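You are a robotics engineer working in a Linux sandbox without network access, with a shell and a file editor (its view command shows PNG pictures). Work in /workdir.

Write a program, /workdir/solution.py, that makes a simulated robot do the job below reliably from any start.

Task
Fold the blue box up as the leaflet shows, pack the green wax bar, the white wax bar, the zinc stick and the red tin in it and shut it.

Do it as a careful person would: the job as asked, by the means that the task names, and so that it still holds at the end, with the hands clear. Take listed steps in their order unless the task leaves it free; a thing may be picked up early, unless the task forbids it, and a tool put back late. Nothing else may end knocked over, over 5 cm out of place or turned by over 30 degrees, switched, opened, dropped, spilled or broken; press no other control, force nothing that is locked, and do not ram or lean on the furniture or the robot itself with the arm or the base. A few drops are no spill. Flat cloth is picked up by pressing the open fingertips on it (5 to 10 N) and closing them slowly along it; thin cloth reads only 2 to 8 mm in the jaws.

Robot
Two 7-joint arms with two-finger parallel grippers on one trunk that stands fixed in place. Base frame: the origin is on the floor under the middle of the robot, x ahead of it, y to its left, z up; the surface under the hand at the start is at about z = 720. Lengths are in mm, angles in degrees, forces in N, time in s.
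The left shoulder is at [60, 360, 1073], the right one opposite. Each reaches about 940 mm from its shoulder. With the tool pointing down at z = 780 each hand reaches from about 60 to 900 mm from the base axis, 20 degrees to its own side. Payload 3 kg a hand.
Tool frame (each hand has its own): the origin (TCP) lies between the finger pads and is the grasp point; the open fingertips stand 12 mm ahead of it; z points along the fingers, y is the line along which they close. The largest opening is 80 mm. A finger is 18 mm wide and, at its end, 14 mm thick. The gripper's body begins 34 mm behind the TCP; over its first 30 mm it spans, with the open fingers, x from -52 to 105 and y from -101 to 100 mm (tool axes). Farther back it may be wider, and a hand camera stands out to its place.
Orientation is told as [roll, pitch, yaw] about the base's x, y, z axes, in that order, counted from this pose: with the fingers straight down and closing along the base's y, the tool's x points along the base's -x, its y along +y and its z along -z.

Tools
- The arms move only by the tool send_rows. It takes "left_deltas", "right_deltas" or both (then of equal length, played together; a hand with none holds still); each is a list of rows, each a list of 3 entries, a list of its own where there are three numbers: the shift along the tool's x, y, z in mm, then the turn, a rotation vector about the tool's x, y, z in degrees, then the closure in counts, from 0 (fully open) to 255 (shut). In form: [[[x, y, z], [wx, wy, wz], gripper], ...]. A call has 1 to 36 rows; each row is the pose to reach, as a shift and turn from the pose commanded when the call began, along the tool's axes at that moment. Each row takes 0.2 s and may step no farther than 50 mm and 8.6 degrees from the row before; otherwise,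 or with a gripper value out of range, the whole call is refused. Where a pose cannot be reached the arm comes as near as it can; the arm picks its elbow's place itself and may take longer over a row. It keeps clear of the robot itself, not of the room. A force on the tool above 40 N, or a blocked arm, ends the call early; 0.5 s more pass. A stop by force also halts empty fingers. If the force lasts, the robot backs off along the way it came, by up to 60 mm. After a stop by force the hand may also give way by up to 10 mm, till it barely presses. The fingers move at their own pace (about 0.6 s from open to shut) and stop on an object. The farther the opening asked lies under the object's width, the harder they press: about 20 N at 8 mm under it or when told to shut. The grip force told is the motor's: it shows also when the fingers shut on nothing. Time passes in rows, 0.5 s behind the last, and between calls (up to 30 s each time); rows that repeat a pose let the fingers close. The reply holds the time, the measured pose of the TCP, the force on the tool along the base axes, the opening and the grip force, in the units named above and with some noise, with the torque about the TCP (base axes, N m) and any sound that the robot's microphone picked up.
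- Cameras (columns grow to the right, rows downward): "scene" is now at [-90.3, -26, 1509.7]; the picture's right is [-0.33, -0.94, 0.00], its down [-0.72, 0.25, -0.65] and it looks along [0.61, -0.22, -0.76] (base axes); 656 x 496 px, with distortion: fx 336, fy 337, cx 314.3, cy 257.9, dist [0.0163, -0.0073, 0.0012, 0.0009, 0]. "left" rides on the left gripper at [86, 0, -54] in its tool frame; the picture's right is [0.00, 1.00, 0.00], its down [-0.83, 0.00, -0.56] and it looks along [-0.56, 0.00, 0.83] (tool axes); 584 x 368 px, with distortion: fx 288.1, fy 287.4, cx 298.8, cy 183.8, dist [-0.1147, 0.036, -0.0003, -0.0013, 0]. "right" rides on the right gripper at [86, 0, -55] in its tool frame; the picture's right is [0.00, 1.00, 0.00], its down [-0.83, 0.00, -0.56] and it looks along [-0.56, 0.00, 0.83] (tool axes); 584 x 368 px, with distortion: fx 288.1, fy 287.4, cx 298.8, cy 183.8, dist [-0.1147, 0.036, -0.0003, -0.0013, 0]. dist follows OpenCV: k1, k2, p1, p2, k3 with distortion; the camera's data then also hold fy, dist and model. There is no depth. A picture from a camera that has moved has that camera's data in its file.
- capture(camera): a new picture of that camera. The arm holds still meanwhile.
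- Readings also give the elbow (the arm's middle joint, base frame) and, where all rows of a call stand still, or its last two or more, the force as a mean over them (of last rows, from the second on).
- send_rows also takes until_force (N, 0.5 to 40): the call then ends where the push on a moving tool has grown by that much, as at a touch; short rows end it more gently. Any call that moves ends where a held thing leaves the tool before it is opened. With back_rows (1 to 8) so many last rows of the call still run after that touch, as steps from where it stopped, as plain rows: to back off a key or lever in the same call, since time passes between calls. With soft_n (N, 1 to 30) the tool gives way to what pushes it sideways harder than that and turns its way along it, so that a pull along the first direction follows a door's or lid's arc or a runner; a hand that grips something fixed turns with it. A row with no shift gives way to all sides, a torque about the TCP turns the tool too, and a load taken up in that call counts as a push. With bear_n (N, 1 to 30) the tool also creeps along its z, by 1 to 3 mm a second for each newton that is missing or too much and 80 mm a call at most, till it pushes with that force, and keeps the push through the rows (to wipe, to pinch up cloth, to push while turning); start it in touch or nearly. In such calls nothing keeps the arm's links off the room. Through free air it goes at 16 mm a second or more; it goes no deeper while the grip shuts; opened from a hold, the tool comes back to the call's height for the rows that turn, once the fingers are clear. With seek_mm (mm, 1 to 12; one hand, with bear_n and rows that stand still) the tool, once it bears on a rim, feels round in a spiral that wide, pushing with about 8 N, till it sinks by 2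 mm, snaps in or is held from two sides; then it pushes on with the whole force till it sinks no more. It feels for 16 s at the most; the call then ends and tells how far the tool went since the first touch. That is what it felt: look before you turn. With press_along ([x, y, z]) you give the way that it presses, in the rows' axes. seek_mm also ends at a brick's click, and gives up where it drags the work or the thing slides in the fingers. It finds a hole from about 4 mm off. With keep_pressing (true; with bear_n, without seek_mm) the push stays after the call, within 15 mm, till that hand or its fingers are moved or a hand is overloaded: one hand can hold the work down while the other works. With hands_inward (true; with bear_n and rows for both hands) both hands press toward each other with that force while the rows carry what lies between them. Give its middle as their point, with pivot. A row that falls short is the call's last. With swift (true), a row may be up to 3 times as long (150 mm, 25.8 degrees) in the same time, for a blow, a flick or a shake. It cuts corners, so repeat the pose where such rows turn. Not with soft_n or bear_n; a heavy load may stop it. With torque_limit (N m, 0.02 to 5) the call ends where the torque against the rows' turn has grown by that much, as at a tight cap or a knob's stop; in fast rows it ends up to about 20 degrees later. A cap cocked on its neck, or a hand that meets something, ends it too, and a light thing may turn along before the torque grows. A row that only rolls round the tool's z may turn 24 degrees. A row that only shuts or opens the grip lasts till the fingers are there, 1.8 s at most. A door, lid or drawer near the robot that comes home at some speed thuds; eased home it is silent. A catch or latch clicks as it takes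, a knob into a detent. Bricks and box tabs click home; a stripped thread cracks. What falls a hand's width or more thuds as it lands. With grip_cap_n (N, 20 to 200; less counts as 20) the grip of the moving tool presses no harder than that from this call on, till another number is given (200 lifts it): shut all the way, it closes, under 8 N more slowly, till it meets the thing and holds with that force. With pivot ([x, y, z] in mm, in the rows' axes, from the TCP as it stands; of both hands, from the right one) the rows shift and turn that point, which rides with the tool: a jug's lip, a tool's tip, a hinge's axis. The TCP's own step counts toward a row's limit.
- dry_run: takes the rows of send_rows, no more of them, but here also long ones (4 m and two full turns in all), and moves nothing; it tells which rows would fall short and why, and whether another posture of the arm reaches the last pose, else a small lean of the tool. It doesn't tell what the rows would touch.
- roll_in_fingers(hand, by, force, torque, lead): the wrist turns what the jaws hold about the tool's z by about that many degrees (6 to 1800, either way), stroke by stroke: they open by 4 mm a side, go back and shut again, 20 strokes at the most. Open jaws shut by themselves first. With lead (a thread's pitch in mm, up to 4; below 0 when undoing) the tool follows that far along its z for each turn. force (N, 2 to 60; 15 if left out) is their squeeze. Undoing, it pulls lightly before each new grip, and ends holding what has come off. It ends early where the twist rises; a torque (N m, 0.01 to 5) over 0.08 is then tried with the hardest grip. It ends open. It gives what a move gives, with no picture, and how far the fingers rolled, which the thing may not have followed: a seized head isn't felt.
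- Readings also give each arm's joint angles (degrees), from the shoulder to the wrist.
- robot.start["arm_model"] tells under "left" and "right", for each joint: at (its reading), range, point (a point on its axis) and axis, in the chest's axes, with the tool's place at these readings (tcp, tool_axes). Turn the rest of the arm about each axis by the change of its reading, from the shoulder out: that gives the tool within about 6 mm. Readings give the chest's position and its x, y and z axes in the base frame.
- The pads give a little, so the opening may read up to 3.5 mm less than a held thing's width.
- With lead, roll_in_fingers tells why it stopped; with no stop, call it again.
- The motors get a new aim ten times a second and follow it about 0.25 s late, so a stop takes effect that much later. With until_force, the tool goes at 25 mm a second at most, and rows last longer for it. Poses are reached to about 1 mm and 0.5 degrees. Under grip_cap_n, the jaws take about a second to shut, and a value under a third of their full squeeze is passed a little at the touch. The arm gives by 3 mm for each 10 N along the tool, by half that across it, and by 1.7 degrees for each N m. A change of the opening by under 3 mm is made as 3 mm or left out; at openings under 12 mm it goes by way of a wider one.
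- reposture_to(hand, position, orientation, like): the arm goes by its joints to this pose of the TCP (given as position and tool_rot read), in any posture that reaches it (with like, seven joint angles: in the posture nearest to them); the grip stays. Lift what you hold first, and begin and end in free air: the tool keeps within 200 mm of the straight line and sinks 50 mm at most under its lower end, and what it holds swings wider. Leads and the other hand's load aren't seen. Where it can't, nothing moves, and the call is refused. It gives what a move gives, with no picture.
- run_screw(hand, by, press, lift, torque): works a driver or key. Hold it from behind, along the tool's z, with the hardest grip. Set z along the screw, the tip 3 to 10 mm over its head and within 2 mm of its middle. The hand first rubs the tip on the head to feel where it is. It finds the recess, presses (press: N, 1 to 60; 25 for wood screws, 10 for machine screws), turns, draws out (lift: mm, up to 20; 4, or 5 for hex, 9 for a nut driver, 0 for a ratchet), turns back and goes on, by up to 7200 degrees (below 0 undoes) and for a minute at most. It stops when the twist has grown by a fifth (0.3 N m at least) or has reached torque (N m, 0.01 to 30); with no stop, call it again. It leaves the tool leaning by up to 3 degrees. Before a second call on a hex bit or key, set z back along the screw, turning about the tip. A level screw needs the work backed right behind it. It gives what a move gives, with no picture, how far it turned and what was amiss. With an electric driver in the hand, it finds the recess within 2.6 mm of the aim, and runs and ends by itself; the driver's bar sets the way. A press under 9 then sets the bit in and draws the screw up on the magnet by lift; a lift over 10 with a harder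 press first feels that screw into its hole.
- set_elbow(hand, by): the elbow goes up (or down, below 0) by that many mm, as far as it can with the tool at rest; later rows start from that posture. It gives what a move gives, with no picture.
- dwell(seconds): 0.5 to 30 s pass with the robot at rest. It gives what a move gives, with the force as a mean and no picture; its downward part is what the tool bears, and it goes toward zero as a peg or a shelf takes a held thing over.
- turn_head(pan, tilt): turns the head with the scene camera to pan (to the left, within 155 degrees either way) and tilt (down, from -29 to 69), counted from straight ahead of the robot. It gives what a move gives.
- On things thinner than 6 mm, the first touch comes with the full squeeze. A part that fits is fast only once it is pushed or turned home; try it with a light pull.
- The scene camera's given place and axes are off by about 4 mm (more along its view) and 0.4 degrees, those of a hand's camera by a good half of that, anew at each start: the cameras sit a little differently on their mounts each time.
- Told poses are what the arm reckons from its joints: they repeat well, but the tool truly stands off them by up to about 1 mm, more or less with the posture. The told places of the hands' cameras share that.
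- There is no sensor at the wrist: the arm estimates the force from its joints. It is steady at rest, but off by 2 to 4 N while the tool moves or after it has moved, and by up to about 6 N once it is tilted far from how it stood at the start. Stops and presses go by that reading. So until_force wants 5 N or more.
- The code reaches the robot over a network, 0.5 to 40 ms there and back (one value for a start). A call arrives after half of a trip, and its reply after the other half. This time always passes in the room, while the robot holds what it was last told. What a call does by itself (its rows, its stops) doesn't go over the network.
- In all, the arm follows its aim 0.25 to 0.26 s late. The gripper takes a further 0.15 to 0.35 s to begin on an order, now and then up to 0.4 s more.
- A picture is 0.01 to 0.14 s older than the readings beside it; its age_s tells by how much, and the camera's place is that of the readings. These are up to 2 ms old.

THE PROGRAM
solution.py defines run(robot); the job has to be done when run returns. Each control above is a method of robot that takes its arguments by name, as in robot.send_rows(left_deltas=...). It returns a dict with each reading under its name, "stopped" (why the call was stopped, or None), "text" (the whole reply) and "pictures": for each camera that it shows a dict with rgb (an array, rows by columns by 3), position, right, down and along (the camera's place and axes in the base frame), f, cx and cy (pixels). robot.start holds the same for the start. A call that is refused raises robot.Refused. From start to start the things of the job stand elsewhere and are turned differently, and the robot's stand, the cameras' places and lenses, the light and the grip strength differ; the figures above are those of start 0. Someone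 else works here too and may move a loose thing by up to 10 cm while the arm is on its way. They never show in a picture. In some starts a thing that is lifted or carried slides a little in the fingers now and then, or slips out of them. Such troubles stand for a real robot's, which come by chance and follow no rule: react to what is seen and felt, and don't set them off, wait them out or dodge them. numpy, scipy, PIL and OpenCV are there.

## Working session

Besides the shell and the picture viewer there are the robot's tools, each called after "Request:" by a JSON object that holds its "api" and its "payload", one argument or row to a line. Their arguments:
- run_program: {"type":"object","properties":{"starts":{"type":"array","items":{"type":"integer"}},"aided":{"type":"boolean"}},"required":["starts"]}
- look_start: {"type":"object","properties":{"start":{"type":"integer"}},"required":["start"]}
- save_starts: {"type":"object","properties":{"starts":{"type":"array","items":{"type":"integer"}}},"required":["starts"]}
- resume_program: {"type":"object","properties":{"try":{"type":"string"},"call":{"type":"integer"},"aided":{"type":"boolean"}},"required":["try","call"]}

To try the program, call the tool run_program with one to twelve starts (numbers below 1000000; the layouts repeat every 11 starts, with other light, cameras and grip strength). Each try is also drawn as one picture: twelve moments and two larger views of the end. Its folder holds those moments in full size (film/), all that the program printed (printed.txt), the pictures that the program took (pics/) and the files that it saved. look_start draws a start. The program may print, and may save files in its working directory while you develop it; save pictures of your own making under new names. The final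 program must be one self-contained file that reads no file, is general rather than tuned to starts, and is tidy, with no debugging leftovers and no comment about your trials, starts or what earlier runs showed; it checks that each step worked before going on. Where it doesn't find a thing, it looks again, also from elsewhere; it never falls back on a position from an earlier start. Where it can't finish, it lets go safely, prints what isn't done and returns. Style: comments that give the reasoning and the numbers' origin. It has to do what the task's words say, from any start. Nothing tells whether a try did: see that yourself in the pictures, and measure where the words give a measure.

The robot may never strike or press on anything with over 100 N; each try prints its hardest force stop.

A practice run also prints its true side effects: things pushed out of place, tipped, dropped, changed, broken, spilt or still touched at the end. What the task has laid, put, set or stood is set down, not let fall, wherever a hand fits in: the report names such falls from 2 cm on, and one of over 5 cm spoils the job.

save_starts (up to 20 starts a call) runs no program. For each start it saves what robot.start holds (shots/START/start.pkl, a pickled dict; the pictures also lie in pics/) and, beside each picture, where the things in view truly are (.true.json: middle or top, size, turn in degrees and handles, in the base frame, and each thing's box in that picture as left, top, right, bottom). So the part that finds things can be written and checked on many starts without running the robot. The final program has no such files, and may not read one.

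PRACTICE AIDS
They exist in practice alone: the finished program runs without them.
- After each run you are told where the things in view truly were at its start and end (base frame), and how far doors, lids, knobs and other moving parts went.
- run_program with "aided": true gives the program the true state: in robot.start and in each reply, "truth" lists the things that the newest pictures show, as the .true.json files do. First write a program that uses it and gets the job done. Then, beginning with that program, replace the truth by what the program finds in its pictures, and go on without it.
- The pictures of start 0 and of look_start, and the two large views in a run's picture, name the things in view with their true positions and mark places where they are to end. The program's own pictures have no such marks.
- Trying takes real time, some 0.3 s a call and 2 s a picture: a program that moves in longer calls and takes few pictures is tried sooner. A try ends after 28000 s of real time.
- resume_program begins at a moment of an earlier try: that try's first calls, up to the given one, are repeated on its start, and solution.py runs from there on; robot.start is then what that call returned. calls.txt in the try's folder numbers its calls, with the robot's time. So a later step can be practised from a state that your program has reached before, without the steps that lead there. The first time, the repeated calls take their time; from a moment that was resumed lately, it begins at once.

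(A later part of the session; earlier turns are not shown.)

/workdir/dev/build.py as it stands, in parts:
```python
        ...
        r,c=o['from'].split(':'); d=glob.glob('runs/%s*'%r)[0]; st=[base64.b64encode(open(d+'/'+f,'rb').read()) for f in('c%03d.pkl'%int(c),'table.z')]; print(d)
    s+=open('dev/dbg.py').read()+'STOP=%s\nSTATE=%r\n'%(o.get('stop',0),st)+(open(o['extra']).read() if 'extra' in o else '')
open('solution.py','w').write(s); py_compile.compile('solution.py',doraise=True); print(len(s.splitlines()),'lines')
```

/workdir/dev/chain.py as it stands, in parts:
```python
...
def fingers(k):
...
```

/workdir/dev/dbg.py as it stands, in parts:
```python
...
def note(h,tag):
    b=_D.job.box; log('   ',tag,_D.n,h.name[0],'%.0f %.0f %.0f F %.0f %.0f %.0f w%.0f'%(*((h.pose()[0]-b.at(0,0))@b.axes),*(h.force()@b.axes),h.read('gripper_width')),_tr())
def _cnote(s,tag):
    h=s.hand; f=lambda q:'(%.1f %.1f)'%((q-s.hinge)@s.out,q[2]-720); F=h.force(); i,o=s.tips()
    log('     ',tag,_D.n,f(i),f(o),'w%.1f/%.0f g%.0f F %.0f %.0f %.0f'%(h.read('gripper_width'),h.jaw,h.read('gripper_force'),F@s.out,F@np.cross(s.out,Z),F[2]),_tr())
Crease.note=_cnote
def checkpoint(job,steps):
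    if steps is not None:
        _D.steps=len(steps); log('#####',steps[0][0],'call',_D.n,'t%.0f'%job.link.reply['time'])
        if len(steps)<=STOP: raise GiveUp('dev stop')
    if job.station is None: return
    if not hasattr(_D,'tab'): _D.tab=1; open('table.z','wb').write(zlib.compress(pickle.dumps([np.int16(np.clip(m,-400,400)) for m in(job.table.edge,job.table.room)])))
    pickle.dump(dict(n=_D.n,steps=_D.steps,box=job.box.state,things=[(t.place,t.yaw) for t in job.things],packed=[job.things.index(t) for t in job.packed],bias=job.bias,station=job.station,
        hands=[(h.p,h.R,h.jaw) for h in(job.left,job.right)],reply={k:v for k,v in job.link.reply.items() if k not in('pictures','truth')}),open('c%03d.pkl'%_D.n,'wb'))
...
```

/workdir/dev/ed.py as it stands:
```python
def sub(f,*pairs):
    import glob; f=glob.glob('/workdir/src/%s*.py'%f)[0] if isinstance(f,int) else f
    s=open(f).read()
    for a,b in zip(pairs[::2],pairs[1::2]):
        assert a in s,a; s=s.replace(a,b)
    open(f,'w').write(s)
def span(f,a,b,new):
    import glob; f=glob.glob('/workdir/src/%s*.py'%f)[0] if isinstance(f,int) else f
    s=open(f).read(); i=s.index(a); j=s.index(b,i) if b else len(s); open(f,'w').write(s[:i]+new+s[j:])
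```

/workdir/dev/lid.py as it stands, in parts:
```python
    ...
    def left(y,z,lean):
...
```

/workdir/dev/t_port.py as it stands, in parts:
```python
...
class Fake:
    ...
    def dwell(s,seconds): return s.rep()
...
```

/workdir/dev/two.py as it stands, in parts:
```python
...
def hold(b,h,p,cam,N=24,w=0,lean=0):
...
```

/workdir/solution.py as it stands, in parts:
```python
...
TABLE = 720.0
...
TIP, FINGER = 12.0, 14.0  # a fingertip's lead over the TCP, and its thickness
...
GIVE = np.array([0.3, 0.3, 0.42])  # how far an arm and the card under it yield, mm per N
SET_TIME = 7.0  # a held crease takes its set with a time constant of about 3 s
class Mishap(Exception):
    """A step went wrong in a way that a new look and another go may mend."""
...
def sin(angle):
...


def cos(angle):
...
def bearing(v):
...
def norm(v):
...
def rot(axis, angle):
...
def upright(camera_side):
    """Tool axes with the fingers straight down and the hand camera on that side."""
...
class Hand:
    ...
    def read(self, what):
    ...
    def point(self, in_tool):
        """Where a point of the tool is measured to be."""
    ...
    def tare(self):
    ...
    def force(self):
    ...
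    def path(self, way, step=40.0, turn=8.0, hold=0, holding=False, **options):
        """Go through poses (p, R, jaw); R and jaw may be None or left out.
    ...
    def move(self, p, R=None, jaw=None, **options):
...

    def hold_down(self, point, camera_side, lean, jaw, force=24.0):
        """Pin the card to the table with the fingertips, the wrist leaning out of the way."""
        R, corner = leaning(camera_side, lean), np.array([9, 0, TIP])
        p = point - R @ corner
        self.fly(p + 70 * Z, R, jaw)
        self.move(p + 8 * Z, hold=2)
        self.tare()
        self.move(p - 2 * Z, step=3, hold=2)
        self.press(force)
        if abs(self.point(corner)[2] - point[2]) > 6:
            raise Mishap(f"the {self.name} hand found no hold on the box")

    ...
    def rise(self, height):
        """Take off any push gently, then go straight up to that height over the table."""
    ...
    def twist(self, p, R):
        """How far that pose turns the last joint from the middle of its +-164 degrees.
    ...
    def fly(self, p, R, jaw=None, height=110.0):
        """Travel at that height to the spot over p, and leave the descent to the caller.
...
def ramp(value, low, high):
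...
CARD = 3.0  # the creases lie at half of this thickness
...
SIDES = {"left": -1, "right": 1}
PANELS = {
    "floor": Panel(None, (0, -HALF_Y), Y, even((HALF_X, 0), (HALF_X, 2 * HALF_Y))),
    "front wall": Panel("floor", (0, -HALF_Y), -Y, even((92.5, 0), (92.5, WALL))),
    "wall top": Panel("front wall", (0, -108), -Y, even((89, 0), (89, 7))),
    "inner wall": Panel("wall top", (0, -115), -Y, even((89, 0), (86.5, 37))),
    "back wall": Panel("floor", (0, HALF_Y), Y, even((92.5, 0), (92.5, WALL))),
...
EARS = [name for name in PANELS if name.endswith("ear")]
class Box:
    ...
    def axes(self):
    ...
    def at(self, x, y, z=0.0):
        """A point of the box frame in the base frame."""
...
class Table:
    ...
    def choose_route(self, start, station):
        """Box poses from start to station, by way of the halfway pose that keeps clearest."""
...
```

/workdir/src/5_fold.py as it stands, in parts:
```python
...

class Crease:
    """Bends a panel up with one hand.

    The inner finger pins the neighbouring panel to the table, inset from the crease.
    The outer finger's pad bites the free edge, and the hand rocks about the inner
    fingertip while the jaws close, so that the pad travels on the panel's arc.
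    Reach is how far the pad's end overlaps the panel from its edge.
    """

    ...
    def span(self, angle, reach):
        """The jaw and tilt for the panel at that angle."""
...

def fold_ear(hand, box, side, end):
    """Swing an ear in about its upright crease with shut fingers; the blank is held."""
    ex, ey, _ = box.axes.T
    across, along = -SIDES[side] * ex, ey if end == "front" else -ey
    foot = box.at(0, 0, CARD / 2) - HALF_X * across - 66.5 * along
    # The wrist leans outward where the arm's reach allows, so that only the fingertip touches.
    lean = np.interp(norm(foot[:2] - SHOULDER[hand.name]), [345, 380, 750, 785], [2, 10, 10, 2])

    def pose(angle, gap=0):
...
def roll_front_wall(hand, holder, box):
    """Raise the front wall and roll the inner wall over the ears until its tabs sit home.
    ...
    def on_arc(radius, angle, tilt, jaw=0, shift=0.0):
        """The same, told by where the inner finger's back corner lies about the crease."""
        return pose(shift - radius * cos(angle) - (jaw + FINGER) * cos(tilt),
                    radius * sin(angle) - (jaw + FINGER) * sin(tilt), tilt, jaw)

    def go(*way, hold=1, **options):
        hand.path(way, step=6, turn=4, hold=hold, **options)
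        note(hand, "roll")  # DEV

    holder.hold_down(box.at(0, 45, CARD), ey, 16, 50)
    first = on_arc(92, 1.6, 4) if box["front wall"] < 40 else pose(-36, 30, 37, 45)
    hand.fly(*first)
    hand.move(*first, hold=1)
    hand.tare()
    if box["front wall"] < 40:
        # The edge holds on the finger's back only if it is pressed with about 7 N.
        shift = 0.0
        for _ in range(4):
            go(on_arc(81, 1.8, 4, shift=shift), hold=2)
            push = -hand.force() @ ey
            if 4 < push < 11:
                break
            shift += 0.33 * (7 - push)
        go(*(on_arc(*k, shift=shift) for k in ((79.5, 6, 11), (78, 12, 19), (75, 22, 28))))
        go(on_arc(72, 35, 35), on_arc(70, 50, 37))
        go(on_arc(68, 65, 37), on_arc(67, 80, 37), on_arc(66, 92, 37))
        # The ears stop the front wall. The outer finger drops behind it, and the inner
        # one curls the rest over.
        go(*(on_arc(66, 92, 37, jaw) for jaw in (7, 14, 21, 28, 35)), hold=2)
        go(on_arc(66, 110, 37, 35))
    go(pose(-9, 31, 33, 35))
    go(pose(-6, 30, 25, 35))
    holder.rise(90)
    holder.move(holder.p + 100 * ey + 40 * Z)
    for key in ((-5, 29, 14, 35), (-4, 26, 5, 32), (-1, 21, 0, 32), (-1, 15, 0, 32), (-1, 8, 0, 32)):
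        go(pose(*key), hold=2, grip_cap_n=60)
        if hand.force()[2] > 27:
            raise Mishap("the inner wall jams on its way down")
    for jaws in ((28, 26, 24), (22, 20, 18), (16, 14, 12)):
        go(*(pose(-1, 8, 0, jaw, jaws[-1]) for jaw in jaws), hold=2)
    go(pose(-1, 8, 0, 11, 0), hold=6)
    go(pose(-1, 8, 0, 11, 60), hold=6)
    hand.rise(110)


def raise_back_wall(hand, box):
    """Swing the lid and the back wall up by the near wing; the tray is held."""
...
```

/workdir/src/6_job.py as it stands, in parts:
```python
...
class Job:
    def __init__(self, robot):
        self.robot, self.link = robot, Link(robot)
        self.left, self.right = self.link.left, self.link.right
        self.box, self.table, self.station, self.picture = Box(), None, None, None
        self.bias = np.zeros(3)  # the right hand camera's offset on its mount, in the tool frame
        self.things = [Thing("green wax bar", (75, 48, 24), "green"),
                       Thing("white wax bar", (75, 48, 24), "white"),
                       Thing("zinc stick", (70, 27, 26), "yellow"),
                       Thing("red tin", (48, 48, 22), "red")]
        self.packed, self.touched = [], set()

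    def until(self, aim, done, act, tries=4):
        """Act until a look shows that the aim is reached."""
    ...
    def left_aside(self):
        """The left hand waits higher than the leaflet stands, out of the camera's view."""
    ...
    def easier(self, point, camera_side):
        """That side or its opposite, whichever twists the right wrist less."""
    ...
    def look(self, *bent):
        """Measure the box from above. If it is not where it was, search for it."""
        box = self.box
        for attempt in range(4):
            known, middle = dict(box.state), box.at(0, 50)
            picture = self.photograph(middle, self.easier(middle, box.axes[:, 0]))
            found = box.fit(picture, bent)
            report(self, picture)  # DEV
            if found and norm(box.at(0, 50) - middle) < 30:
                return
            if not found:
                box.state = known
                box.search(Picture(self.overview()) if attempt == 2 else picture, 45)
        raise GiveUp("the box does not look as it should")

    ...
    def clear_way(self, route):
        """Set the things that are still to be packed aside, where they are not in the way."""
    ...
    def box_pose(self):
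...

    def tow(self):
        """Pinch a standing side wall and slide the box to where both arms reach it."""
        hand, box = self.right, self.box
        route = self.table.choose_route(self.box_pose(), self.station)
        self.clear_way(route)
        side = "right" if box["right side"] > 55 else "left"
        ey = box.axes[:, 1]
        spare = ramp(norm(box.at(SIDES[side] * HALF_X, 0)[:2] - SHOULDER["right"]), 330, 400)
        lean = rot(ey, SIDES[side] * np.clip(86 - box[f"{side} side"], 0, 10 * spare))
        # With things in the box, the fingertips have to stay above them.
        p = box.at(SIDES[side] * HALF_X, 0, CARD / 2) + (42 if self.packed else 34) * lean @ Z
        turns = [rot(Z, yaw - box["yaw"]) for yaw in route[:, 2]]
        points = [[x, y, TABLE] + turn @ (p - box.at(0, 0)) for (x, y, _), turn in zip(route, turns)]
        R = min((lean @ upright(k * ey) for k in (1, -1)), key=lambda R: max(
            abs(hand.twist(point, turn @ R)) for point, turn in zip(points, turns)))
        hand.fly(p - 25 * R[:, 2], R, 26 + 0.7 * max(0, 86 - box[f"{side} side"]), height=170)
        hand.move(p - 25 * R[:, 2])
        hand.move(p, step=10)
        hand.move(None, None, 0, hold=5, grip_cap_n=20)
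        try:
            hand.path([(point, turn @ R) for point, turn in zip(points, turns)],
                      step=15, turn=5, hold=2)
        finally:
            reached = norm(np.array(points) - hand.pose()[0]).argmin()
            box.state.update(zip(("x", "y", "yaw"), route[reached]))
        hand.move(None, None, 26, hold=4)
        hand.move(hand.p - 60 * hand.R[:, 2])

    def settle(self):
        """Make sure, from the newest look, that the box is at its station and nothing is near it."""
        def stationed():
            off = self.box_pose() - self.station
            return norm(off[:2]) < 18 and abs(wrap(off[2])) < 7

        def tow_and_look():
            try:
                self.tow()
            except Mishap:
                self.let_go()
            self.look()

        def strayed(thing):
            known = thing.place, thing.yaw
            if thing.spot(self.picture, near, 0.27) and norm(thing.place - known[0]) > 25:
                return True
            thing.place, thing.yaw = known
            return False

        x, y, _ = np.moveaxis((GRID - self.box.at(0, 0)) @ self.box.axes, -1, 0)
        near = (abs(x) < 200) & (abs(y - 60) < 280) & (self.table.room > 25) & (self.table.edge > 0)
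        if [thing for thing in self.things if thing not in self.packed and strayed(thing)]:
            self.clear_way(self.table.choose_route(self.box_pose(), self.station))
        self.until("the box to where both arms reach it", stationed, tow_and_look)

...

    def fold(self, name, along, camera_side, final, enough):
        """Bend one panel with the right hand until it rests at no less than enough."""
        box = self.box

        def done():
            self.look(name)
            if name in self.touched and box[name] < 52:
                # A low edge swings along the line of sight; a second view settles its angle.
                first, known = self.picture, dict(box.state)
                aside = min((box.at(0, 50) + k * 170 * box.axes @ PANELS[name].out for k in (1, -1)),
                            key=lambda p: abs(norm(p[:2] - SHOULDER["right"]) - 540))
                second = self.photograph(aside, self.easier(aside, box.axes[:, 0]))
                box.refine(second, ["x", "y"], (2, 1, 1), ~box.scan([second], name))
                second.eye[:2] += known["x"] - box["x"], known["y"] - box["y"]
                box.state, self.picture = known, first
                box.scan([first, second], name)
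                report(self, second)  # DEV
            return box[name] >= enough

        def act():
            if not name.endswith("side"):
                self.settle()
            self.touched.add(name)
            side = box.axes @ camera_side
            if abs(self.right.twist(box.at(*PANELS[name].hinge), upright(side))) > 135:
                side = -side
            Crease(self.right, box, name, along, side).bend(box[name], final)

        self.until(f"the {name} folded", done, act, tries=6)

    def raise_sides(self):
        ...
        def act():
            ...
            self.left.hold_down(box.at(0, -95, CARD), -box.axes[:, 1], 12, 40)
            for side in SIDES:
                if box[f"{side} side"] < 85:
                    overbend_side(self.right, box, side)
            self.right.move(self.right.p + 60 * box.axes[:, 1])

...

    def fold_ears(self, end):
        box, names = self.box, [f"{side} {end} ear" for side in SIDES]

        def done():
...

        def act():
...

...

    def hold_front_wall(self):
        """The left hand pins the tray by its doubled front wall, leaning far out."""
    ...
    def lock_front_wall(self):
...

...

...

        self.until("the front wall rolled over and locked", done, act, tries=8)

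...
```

```bash
cd /workdir
cp src/5_fold.py dev/old5.py; cp src/6_job.py dev/old6.py; cat > /tmp/e.py <<'E'
exec(open('dev/ed.py').read())
span(5,'class Crease:','def fold_ear(','''def start_fold(hand, box, name, along, camera_side, extra=0.0):
    """Bend a flat panel to 40 degrees, so that it rests at about 20 and a finger gets under it.

    The inner finger pins the neighbouring panel to the table. The outer finger's pad
    bites the free edge, and the hand rocks about the inner fingertip. The jaws get a
    single order and follow like a spring; a second one would jolt the wedged edge.
    Tells whether the edge stayed on the pad.
    """
    panel, press = PANELS[name], 26  # with less, the 20 N bite drags the inner finger
    out, width = box.axes @ panel.out, panel.width + extra
    axis, R = np.cross(out, Z), upright(camera_side)
    pivot = box.at(*(panel.hinge + along)[:2], CARD) + (panel.width - 75 - FINGER) * out
    offset = np.zeros(3)  # the command's lead over the true pose: it makes the forces

    def pose(jaw, tilt, outward=0.0, up=0.0, lead=0.0):
        # The fingertip's rounded corner lets the hand sink as it tilts.
        p = pivot + offset + outward * out + (up - 1.5 * ramp(tilt, 0, 8)) * Z
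        return p + rot(axis, tilt) @ ((FINGER + jaw / 2) * out + TIP * Z), rot(axis, tilt + lead) @ R

    def correction(down, inward=0.0):
        return GIVE * (hand.force() - down * Z - inward * out)

    # The outer fingertip lands beside the edge and skims the table up to it.
    skim = (75 + 2 * FINGER) * sin(3) - 1.5 * CARD
    hand.fly(*pose(75, -3, 7), 75)
    hand.move(*pose(75, -3, 7, skim + 5), hold=3)
    hand.tare()
    way = [pose(75, -3, 7, skim), pose(75, -3, -2, skim), pose(75, -1.6, -2, -1.5)]
    offset -= 2 * out + 6 * Z
    hand.path([*way, pose(75, -0.6)], step=2.5, turn=0.7, hold=2)
    for _ in range(3):
        offset += correction(press + 2)
        hand.move(*pose(75, -0.6), step=3, hold=2)
        if norm(correction(press + 2)) < 1.2:
            break
    if hand.point(TIP * Z)[2] > TABLE + CARD + 4:
        raise Mishap("the fingers did not come down on flat card")
    hand.move(*pose(74, -0.6), 63, hold=1, grip_cap_n=20)
    note(hand, "bite")  # DEV
    offset += 0.6 * correction(press, 3)
    to_crease = hand.read("gripper_width") + 1.2 + FINGER - width  # the pad gives 1.2
    for angles in np.array_split(np.linspace(2, 40, 18), 3):
        way = []
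        for angle in angles:
            # The pad's end rolls from the cut edge's middle to its lower corner.
            edge = np.array([to_crease + width * cos(angle) + CARD / 2 * sin(angle),
                             width * sin(angle) - CARD / 2 * (cos(angle) + ramp(angle, 17, 0))])
            jaw, tilt = norm(edge) - FINGER, bearing(edge)
            # The wrist yields by some 2 degrees to the off-centre push.
            way.append(pose(jaw, tilt, lead=1 + 1.3 * ramp(angle, 0, 15)))
        hand.path(way, hold=2)
        offset += 0.8 * correction(press - 1, 3)
    hand.dwell(5.5)
    held = hand.read("gripper_force") > 2.5
    note(hand, "lifted %d" % held)  # DEV
    # The squeeze comes off before the press does, or it would shoot the blank away.
    hand.move(*pose(jaw + 2, tilt, lead=2.3), hand.read("gripper_width") + 3, hold=2)
    offset[2] = 0
    hand.path([pose(jaw + 2, tilt, up=2), pose(jaw + 2, tilt, 8, 5)], step=4)
    hand.rise(100)
    return held


def push_over(hand, box, name, along, camera_side, final):
    """Sweep a started panel over to that angle with the back of the shut fingers.

    The other hand holds the blank. It takes about 5 N, and up to 18 N for a side
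    wall whose ears come down on their neighbours.
    """
    panel = PANELS[name]
    out, width, hinge = box.axes @ panel.out, panel.width, box.at(*panel.hinge + along)
    # Leaning out eases the start; under the flap it would lift the lid instead.
    lean = 3 if name == "lid flap" else 9

    def pose(angle, gap=0):
        if angle <= 80:  # the finger's back bears on the panel's edge
            outward, up = width * cos(angle) - 1, max(lean / 2 - 0.5, width * sin(angle) - angle / 6.5)
        else:  # its corner bears on the panel's face
            lever = width - np.interp(angle, [95, 130], [13, 8])
            outward = lever * cos(angle) + 0.5 * sin(angle)
            up = lever * sin(angle) - CARD / 2 * cos(angle)
        turn = rot(np.cross(Z, out), lean * ramp(angle, 80, 45))
        corner = hinge + (outward + gap) * out + up * Z
        return corner + turn @ (FINGER * out + TIP * Z), turn @ upright(camera_side)

    start = 65 if box[name] > 70 else 15
    hand.fly(*pose(start, 9), 0)
    hand.move(*pose(start, 9), hold=1)
    hand.tare()
    for part in np.array_split(np.linspace(start, final, int((final - start) / 6)), 5):
        hand.path([pose(angle) for angle in part], step=5, hold=1)
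        note(hand, "push%.0f" % part[-1])  # DEV
        if hand.force() @ out > 20:
            raise Mishap(f"the {name} does not give way")
    goal, normal = hand.p, out * sin(final) - Z * cos(final)
    for _ in range(6):
        short = (hand.pose()[0] - goal) @ normal
        if short < 0.5:
            break
        spare = 26 - hand.force() @ normal
        hand.move(hand.p - min(1.5 * short, 0.33 * spare) * normal, hold=7)
    hand.dwell(SET_TIME)
    note(hand, "over %.1f" % short)  # DEV
    back = np.linspace(final, 0.5 * final, 7)
    hand.path([*map(pose, back[1:]), pose(back[-1], 7)], step=10)
    hand.rise(100)


''')
span(5,'''    holder.hold_down(box.at(0, 45, CARD), ey, 16, 50)''','''        # The edge holds on''','''    # A wall that has sprung back from an earlier roll is already curled.
    curled = box["inner wall"] > 42
    holder.hold_down(box.at(0, 135 if curled else 45, CARD), ey, 16, 50)
    first = pose(-42, 24, 30, 50) if curled else on_arc(92, 1.6, 4)
    hand.fly(*first)
    hand.move(*first, hold=1)
    hand.tare()
    if curled:
        go(pose(-22, 28, 37, 50), pose(0, 30, 37, 50))
        go(pose(0, 30, 33, 42), pose(0, 30, 25, 35), hold=2)
        keys = [(0, 29, 14, 35), (0, 26, 5, 32)]
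    else:
''')
span(5,'''    go(pose(-9, 31, 33, 35))''','''    hand.rise(110)''','''        go(pose(-9, 31, 33, 35))
        go(pose(-6, 30, 25, 35))
        holder.rise(90)
        holder.move(holder.p + 100 * ey + 40 * Z)
        keys = [(-5, 29, 14, 35), (-4, 26, 5, 32)]
    for key in (*keys, (-1, 21, 0, 32), (-1, 15, 0, 32), (-1, 9, 0, 32)):
        go(pose(*key), hold=2, grip_cap_n=60)
        if hand.force()[2] > 27:
            raise Mishap("the inner wall jams on its way down")
    for jaws in ((28, 26, 24), (22, 20, 18), (16, 14, 12)):
        go(*(pose(-1, 9, 0, jaw, jaws[-1]) for jaw in jaws), hold=2)
    # Closing rubs the inner wall upward; a stroke down draws its tabs into the slots.
    go(pose(-1, 6, 0, 12), pose(-1, 3, 0, 12), hold=2)
    go(pose(-1, 3, 0, 11, 0), hold=6)
    go(pose(-1, 3, 0, 11, 60), hold=6)
''')
span(6,'''    def tow(self):''','''    def settle(self):''','''    def tow(self):
        """Slide the box toward its station: the fingertips grip the card better than the table does."""
        hand, box = self.right, self.box
        route = self.table.choose_route(self.box_pose(), self.station)
        self.clear_way(route)
        frames = [(np.array([x, y, TABLE]), rot(Z, yaw - box["yaw"])) for x, y, yaw in route]
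        side = min((k * box.axes[:, 1] for k in (1, -1)), key=lambda side: max(
            abs(hand.twist(origin, upright(turn @ side))) for origin, turn in frames))
        # In the packed box they press on the two wax bars.
        hand.hold_down(box.at(0, -11, CARD + 24 * bool(self.packed)), side, 0, 80, 13, height=170)
        grip, R = hand.p - box.at(0, 0), hand.R
        way = [(origin + turn @ grip, turn @ R) for origin, turn in frames]
        try:
            hand.path(way, step=12, turn=4, hold=1)
        finally:
            reached = np.argmin([norm(p - hand.pose()[0]) for p, _ in way])
            box.state.update(zip(("x", "y", "yaw"), route[reached]))
        note(hand, "towed")  # DEV
        hand.rise(130)

''')
sub(6,'''stationed, tow_and_look)''','''stationed, tow_and_look, tries=6)''')
sub(2,'def hold_down(self, point, camera_side, lean, jaw, force=24.0):','def hold_down(self, point, camera_side, lean, jaw, force=24.0, height=110.0):','self.fly(p + 70 * Z, R, jaw)','self.fly(p + 70 * Z, R, jaw, height)')
span(6,'''    def fold(self, name''','''    def fold_ears(self''','''    def fold(self, aim, names, along, final, enough, hold):
        """Bend those panels to the final angle, until they rest at no less than enough.

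        The right hand works that far along their creases; the left one pins the blank at hold.
        """
        box, ey = self.box, self.box.axes[:, 1]

        def camera_side(name):
            if PANELS[name].out[0]:
                return box.axes[:, 1]  # away from the left hand
            return self.easier(box.at(*PANELS[name].hinge), box.axes[:, 0])

        def done():
            self.left_aside()
            self.look(*names, *EARS * names[0].endswith("side"))
            return min(box[name] for name in names) >= enough

        def act():
            self.settle()
            for name in [name for name in names if box[name] < 42]:
                for _ in range(2):
                    held = start_fold(self.right, box, name, along, camera_side(name))
                    self.look(*names)
                    if held:
                        break
            self.left_aside()
            self.right.fly(box.at(0, 200), upright(ey), height=130)
            self.left.hold_down(box.at(0, hold, CARD), -box.axes[:, 1], 12 if hold < -50 else 5, 80)
            for name in names:
                if box[name] < enough:
                    push_over(self.right, box, name, along, camera_side(name), final)
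            self.right.move(self.right.p + 60 * ey)

        self.until(aim, done, act)

    def raise_sides(self):
        self.clear_way(self.table.choose_route(self.box_pose(), self.station))
        self.fold("the sides upright", ["left side", "right side"], 35 * Y, 152, 85, -95)

''')
span(6,'''        def done():
            self.left_aside()
            self.look("front wall")''','''        self.until("the front wall rolled''','''        pressed = False

        def standing():
            return box["front wall"] > 80 and box["inner wall"] > 80

        def done():
            self.left_aside()
            self.look("front wall")
            return standing() and pressed

        def act():
            nonlocal pressed
            pressed = False
            self.settle()
            self.left_aside()
            if standing():  # a push on the wall's top clicks the tabs home
                self.hold_front_wall()
                pressed = True
            elif box["inner wall"] < 15:
                # The wall top is too narrow to stay flat, so the bend centres on its middle.
                self.right.fly(box.at(0, 200), upright(box.axes[:, 1]), height=130)
                start_fold(self.left, box, "inner wall", 0 * X, box.axes[:, 0], 5)
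            else:
                roll_front_wall(self.left, self.right, box)

''')
sub(6,'''        box = self.box

        pressed = False
''','''        box, pressed = self.box, False
''','self.packed, self.touched = [], set()','self.packed = []',
'''        for side in SIDES:
            self.fold(f"{side} lid wing", 67 * Y, Y, 158, 88)
        self.fold("lid flap", 0 * X, X, 104, 52)
''','''        self.fold("the wings folded", ["left lid wing", "right lid wing"], 60 * Y, 158, 89, 0)
        self.fold("the flap folded", ["lid flap"], 0 * X, 104, 52, 0)
''')
span('dev/dbg.py','def _cnote','def checkpoint','')
E
python3 /tmp/e.py; python3 dev/build.py; grep -n "Crease\|overbend" solution.py; timeout 500 python3 dev/t_port.py 2>&1 | tail -5
```

```text
1597 lines
340:# Creases that bend together, with the shapes they pass through from flat to finished.
  File "/workdir/dev/t_port.py", line 26, in cmp
    j=N['_D'].job=N['Job'](f); j.box.state.update(x=550,y=-205,yaw=194,**{k.replace('_',' '):v for k,v in st.items()}); N.update(L=j.left,R=j.right,box=j.box); exec(new,N)
                                                                                                                                                                ~~~~^^^^^^^
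  File "<string>", line 1, in <module>
NameError: name 'overbend_side' is not defined
```

```bash
cd /workdir && wc -l src/* && cat src/5_fold.py
```

```text
   75 src/1_head.py
  154 src/2_arm.py
  322 src/3_vision.py
  155 src/4_plan.py
  300 src/5_fold.py
  520 src/6_job.py
 1526 total
# ---------------------------------------------------------------- bending the card

def start_fold(hand, box, name, along, camera_side, extra=0.0):
    """Bend a flat panel to 40 degrees, so that it rests at about 20 and a finger gets under it.

    The inner finger pins the neighbouring panel to the table. The outer finger's pad
    bites the free edge, and the hand rocks about the inner fingertip. The jaws get a
    single order and follow like a spring; a second one would jolt the wedged edge.
    Tells whether the edge stayed on the pad.
    """
    panel, press = PANELS[name], 26  # with less, the 20 N bite drags the inner finger
    out, width = box.axes @ panel.out, panel.width + extra
    axis, R = np.cross(out, Z), upright(camera_side)
    pivot = box.at(*(panel.hinge + along)[:2], CARD) + (panel.width - 75 - FINGER) * out
    offset = np.zeros(3)  # the command's lead over the true pose: it makes the forces

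    def pose(jaw, tilt, outward=0.0, up=0.0, lead=0.0):
        # The fingertip's rounded corner lets the hand sink as it tilts.
        p = pivot + offset + outward * out + (up - 1.5 * ramp(tilt, 0, 8)) * Z
        return p + rot(axis, tilt) @ ((FINGER + jaw / 2) * out + TIP * Z), rot(axis, tilt + lead) @ R

    def correction(down, inward=0.0):
        return GIVE * (hand.force() - down * Z - inward * out)

    # The outer fingertip lands beside the edge and skims the table up to it.
    skim = (75 + 2 * FINGER) * sin(3) - 1.5 * CARD
    hand.fly(*pose(75, -3, 7), 75)
    hand.move(*pose(75, -3, 7, skim + 5), hold=3)
    hand.tare()
    way = [pose(75, -3, 7, skim), pose(75, -3, -2, skim), pose(75, -1.6, -2, -1.5)]
    offset -= 2 * out + 6 * Z
    hand.path([*way, pose(75, -0.6)], step=2.5, turn=0.7, hold=2)
    for _ in range(3):
        offset += correction(press + 2)
        hand.move(*pose(75, -0.6), step=3, hold=2)
        if norm(correction(press + 2)) < 1.2:
            break
    if hand.point(TIP * Z)[2] > TABLE + CARD + 4:
        raise Mishap("the fingers did not come down on flat card")
    hand.move(*pose(74, -0.6), 63, hold=1, grip_cap_n=20)
    note(hand, "bite")  # DEV
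    offset += 0.6 * correction(press, 3)
    to_crease = hand.read("gripper_width") + 1.2 + FINGER - width  # the pad gives 1.2
    for angles in np.array_split(np.linspace(2, 40, 18), 3):
        way = []
        for angle in angles:
            # The pad's end rolls from the cut edge's middle to its lower corner.
            edge = np.array([to_crease + width * cos(angle) + CARD / 2 * sin(angle),
                             width * sin(angle) - CARD / 2 * (cos(angle) + ramp(angle, 17, 0))])
            jaw, tilt = norm(edge) - FINGER, bearing(edge)
            # The wrist yields by some 2 degrees to the off-centre push.
            way.append(pose(jaw, tilt, lead=1 + 1.3 * ramp(angle, 0, 15)))
        hand.path(way, hold=2)
        offset += 0.8 * correction(press - 1, 3)
    hand.dwell(5.5)
    held = hand.read("gripper_force") > 2.5
    note(hand, "lifted %d" % held)  # DEV
    # The squeeze comes off before the press does, or it would shoot the blank away.
    hand.move(*pose(jaw + 2, tilt, lead=2.3), hand.read("gripper_width") + 3, hold=2)
    offset[2] = 0
    hand.path([pose(jaw + 2, tilt, up=2), pose(jaw + 2, tilt, 8, 5)], step=4)
    hand.rise(100)
    return held


def push_over(hand, box, name, along, camera_side, final):
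    """Sweep a started panel over to that angle with the back of the shut fingers.

    The other hand holds the blank. It takes about 5 N, and up to 18 N for a side
    wall whose ears come down on their neighbours.
    """
    panel = PANELS[name]
    out, width, hinge = box.axes @ panel.out, panel.width, box.at(*panel.hinge + along)
    # Leaning out eases the start; under the flap it would lift the lid instead.
    lean = 3 if name == "lid flap" else 9

    def pose(angle, gap=0):
        if angle <= 80:  # the finger's back bears on the panel's edge
            outward, up = width * cos(angle) - 1, max(lean / 2 - 0.5, width * sin(angle) - angle / 6.5)
        else:  # its corner bears on the panel's face
            lever = width - np.interp(angle, [95, 130], [13, 8])
            outward = lever * cos(angle) + 0.5 * sin(angle)
            up = lever * sin(angle) - CARD / 2 * cos(angle)
        turn = rot(np.cross(Z, out), lean * ramp(angle, 80, 45))
        corner = hinge + (outward + gap) * out + up * Z
        return corner + turn @ (FINGER * out + TIP * Z), turn @ upright(camera_side)

    start = 65 if box[name] > 70 else 15
    hand.fly(*pose(start, 9), 0)
    hand.move(*pose(start, 9), hold=1)
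    hand.tare()
    for part in np.array_split(np.linspace(start, final, int((final - start) / 6)), 5):
        hand.path([pose(angle) for angle in part], step=5, hold=1)
        note(hand, "push%.0f" % part[-1])  # DEV
        if hand.force() @ out > 20:
            raise Mishap(f"the {name} does not give way")
    goal, normal = hand.p, out * sin(final) - Z * cos(final)
    for _ in range(6):
        short = (hand.pose()[0] - goal) @ normal
        if short < 0.5:
            break
        spare = 26 - hand.force() @ normal
        hand.move(hand.p - min(1.5 * short, 0.33 * spare) * normal, hold=7)
    hand.dwell(SET_TIME)
    note(hand, "over %.1f" % short)  # DEV
    back = np.linspace(final, 0.5 * final, 7)
    hand.path([*map(pose, back[1:]), pose(back[-1], 7)], step=10)
    hand.rise(100)


def fold_ear(hand, box, side, end):
    """Swing an ear in about its upright crease with shut fingers; the blank is held."""
    ex, ey, _ = box.axes.T
    across, along = -SIDES[side] * ex, ey if end == "front" else -ey
    foot = box.at(0, 0, CARD / 2) - HALF_X * across - 66.5 * along
    # The wrist leans outward where the arm's reach allows, so that only the fingertip touches.
    lean = np.interp(norm(foot[:2] - SHOULDER[hand.name]), [345, 380, 750, 785], [2, 10, 10, 2])

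    def pose(angle, gap=0):
        # A low push spares the side wall at first; a high one later keeps the ear's
        # tip from dipping into the floor's slot.
        height = np.interp(angle, [20, 55, 95, 130], [16, 22, 29, 26])
        turn = rot(np.cross(across, Z), lean * ramp(angle, 130, 70))
        # The finger's corners that can meet the ear: it widens from 15 mm above its end.
        flare = FINGER + 0.65 * max(0, 23 - height)
        corners = np.array([turn @ (x * across + (up - TIP) * Z) + half * along
                            for x in (-9, 9)
                            for half, up in ((FINGER, 0), (FINGER, 15), (flare, 38 - height))])
        corners += (height + TIP - CARD / 2) * Z
        give = np.interp(angle, [0, 30, 90, 140], [6, 2, 6, 10])  # the side wall's own lean
        inward = across * cos(give) + Z * sin(give)
        ear = -cos(angle) * along + sin(angle) * inward
        normal = -sin(angle) * along - cos(angle) * inward
        contact = np.average(corners, axis=0, weights=np.exp(-corners @ normal / 2))
        wanted = [35 - contact @ ear, CARD / 2 + gap - min(corners @ normal), 0]
        p = foot + np.linalg.solve([ear, normal, Z], wanted) + (height + TIP - CARD / 2) * Z
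        return p, turn @ upright(ex)

    hand.fly(*pose(-35, 7), 0)
    hand.move(*pose(-35, 7))
    for angles in (range(-30, 46, 15), range(60, 101, 10), np.linspace(110, 153, 4)):
        hand.path([pose(angle) for angle in angles], step=8, hold=1)
    hand.dwell(SET_TIME)
    note(hand, "ear")  # DEV
    hand.path([pose(angle) for angle in range(138, 60, -15)], step=10)
    hand.rise(70)
    if end == "front":
        # A crease sticks within some 3 degrees. A slanting tap on the ear's top pulls the
        # side wall upright, so that the ear lies low enough for the wall to roll over it.
        base = foot - 8 * along + (TIP - CARD / 2) * Z
        hand.move(base + 17 * across + 58 * Z, upright(ex))
        hand.path([(base + x * across + z * Z,) for x, z in ((17, 48), (22, 43), (30, 37))],
                  step=6, hold=1)
        hand.move(base + 26 * across + 44 * Z)
    hand.rise(100)


def roll_front_wall(hand, holder, box):
    """Raise the front wall and roll the inner wall over the ears until its tabs sit home.

    Poses are told by the outer finger's pad end: how far it lies inside and above the
    front crease, with the hand's tilt and the jaw.
    """
    ex, ey, _ = box.axes.T

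    def pose(inside, up, tilt, jaw, order=None):
        turn = rot(ex, tilt)
        p = box.at(0, inside - HALF_Y, up + CARD / 2) + turn @ (TIP * Z + jaw / 2 * ey)
        return p, turn @ upright(ex), jaw if order is None else order

    def on_arc(radius, angle, tilt, jaw=0, shift=0.0):
        """The same, told by where the inner finger's back corner lies about the crease."""
        return pose(shift - radius * cos(angle) - (jaw + FINGER) * cos(tilt),
                    radius * sin(angle) - (jaw + FINGER) * sin(tilt), tilt, jaw)

    def go(*way, hold=1, **options):
        hand.path(way, step=6, turn=4, hold=hold, **options)
        note(hand, "roll")  # DEV

    # A wall that has sprung back from an earlier roll is already curled.
    curled = box["inner wall"] > 42
    holder.hold_down(box.at(0, 135 if curled else 45, CARD), ey, 16, 50)
    first = pose(-42, 24, 30, 50) if curled else on_arc(92, 1.6, 4)
    hand.fly(*first)
    hand.move(*first, hold=1)
    hand.tare()
    if curled:
        go(pose(-22, 28, 37, 50), pose(0, 30, 37, 50))
        go(pose(0, 30, 33, 42), pose(0, 30, 25, 35), hold=2)
        keys = [(0, 29, 14, 35), (0, 26, 5, 32)]
    else:
        # The edge holds on the finger's back only if it is pressed with about 7 N.
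        shift = 0.0
        for _ in range(4):
            go(on_arc(81, 1.8, 4, shift=shift), hold=2)
            push = -hand.force() @ ey
            if 4 < push < 11:
                break
            shift += 0.33 * (7 - push)
        go(*(on_arc(*k, shift=shift) for k in ((79.5, 6, 11), (78, 12, 19), (75, 22, 28))))
        go(on_arc(72, 35, 35), on_arc(70, 50, 37))
        go(on_arc(68, 65, 37), on_arc(67, 80, 37), on_arc(66, 92, 37))
        # The ears stop the front wall. The outer finger drops behind it, and the inner
        # one curls the rest over.
        go(*(on_arc(66, 92, 37, jaw) for jaw in (7, 14, 21, 28, 35)), hold=2)
        go(on_arc(66, 110, 37, 35))
        go(pose(-9, 31, 33, 35))
        go(pose(-6, 30, 25, 35))
        holder.rise(90)
        holder.move(holder.p + 100 * ey + 40 * Z)
        keys = [(-5, 29, 14, 35), (-4, 26, 5, 32)]
    for key in (*keys, (-1, 21, 0, 32), (-1, 15, 0, 32), (-1, 9, 0, 32)):
        go(pose(*key), hold=2, grip_cap_n=60)
        if hand.force()[2] > 27:
            raise Mishap("the inner wall jams on its way down")
    for jaws in ((28, 26, 24), (22, 20, 18), (16, 14, 12)):
        go(*(pose(-1, 9, 0, jaw, jaws[-1]) for jaw in jaws), hold=2)
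    # Closing rubs the inner wall upward; a stroke down draws its tabs into the slots.
    go(pose(-1, 6, 0, 12), pose(-1, 3, 0, 12), hold=2)
    go(pose(-1, 3, 0, 11, 0), hold=6)
    go(pose(-1, 3, 0, 11, 60), hold=6)
    hand.rise(110)


def raise_back_wall(hand, box):
    """Swing the lid and the back wall up by the near wing; the tray is held."""
    ex, ey, _ = box.axes.T
    grip = leaning(-ey, -42)  # halves the swing between leaning back and leaning forward

    def pose(wall, lid, back=0, jaw=None):
        turn = rot(ex, wall + lid)
        crease = box.at(0, HALF_Y, CARD / 2) + WALL * rot(ex, wall) @ ey
        return crease + turn @ (87 * ex + 98 * ey + 22 * Z - back * grip[:, 2]), turn @ grip, jaw

    now = box["back wall"], box["lid"]
    hand.fly(*pose(*now, 30, 24))
    hand.move(*pose(*now, 30))
    hand.move(*pose(*now), step=10)
    hand.move(*pose(*now, 0, 0), hold=5, grip_cap_n=30)
    way = [(wall, 0) for wall in range(int(now[0]) + 6, 43, 6)]
    way += [(50, -3), (58, -6), (66, -9), (74, -11), (82, -12), (90, -12)]
    hand.path([pose(*key) for key in way], step=20, hold=1)
    hand.dwell(SET_TIME)
    note(hand, "raised")  # DEV
    hand.path([pose(80, -9), pose(70, -5), pose(60, -2), pose(52, 0)], step=20, hold=1)
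    hand.move(*pose(52, 0, 0, 24), hold=4)
    hand.move(*pose(52, 0, 80))


def shut_lid(hand, helper, box):
    """Push the lid over while the helper backs the front wall and then tucks the flap in."""
    ex, ey, _ = box.axes.T

    def helping(y, z, lean):
        R = leaning(-ey, lean)
        return box.at(22, y, z) - R @ [-9, 0, TIP], R, 80

    def pushing(slope, gap=0, behind=False):
        """The open hand with the lid at that slope: 0 is flat open, 180 shut."""
        lid = max(7 * ramp(slope, 37, 77), slope - 90)
        tilt = np.interp(slope, [164, 180], [30, 16])
        turn, ahead = rot(ex, slope), rot(ex, -tilt) @ -ey
        edge = (box.at(-22, HALF_Y, CARD / 2) + WALL * rot(ex, slope - lid) @ ey
                + turn @ (LID * ey - (CARD / 2 + gap) * Z))
        if behind:  # the rear finger backs the back wall against the helper's push
            tip = edge - (LID + (80 * cos(tilt) - 2) / cos(slope)) * turn @ ey
        elif slope > 180 - tilt:  # the front fingertip presses on the lid
            tip = edge - 60 * turn @ ey
        else:  # the front finger's back pushes the lid
            overlap = np.interp(slope, [60, 100, 150], [14, 18, 46])
            tip = edge - overlap * rot(ex, max(slope, 90 - tilt)) @ ey - FINGER * ahead
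        R = rot(ex, -tilt) @ upright(ex)
        return tip - 40 * ahead - TIP * R[:, 2], R, 80

    helper.fly(*helping(-86, 37, 36))
    helper.move(*helping(-86, 37, 36))
    helper.move(*helping(-70, 37, 36), step=5)
    start = min(box["back wall"] + box["lid"], 155)
    first = pushing(start, 18)
    hand.fly(*first, height=first[0][2] - TABLE + 70)
    hand.move(*first)
    for part in np.array_split(np.linspace(start, 163.5, int((163.5 - start) / 8) + 4), 4):
        hand.path([pushing(slope) for slope in part], step=15, hold=1)
        note(hand, "shut%.0f" % part[-1])  # DEV
    hand.move(*pushing(163.5, behind=True), step=3, hold=1)
    # The flap's tip now hangs just over the front wall.
    helper.path([helping(-88, 40, 36), helping(-84, 49, 15), helping(-76, 49, 15)], step=8)
    helper.path([helping(-70, 47.5, 15), helping(-63, 45, 15), helping(-56, 44.5, 15)],
                step=2, hold=2)
    note(helper, "tuck")  # DEV
    hand.path([pushing(slope, behind=True) for slope in (165, 167, 169, 171)], step=3, hold=2)
    note(hand, "171")  # DEV
    helper.path([helping(-80, 46, 15), helping(-110, 50, 30)], step=8)
    hand.path([pushing(slope, behind=True) for slope in (174, 177, 180.5)], step=3, hold=2)
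    hand.dwell(SET_TIME + 2)
    note(hand, "180")  # DEV
    hand.move(hand.p + 15 * Z + 3 * ey, step=3)
    hand.move(hand.p + 100 * Z + 60 * ey, step=15)
```

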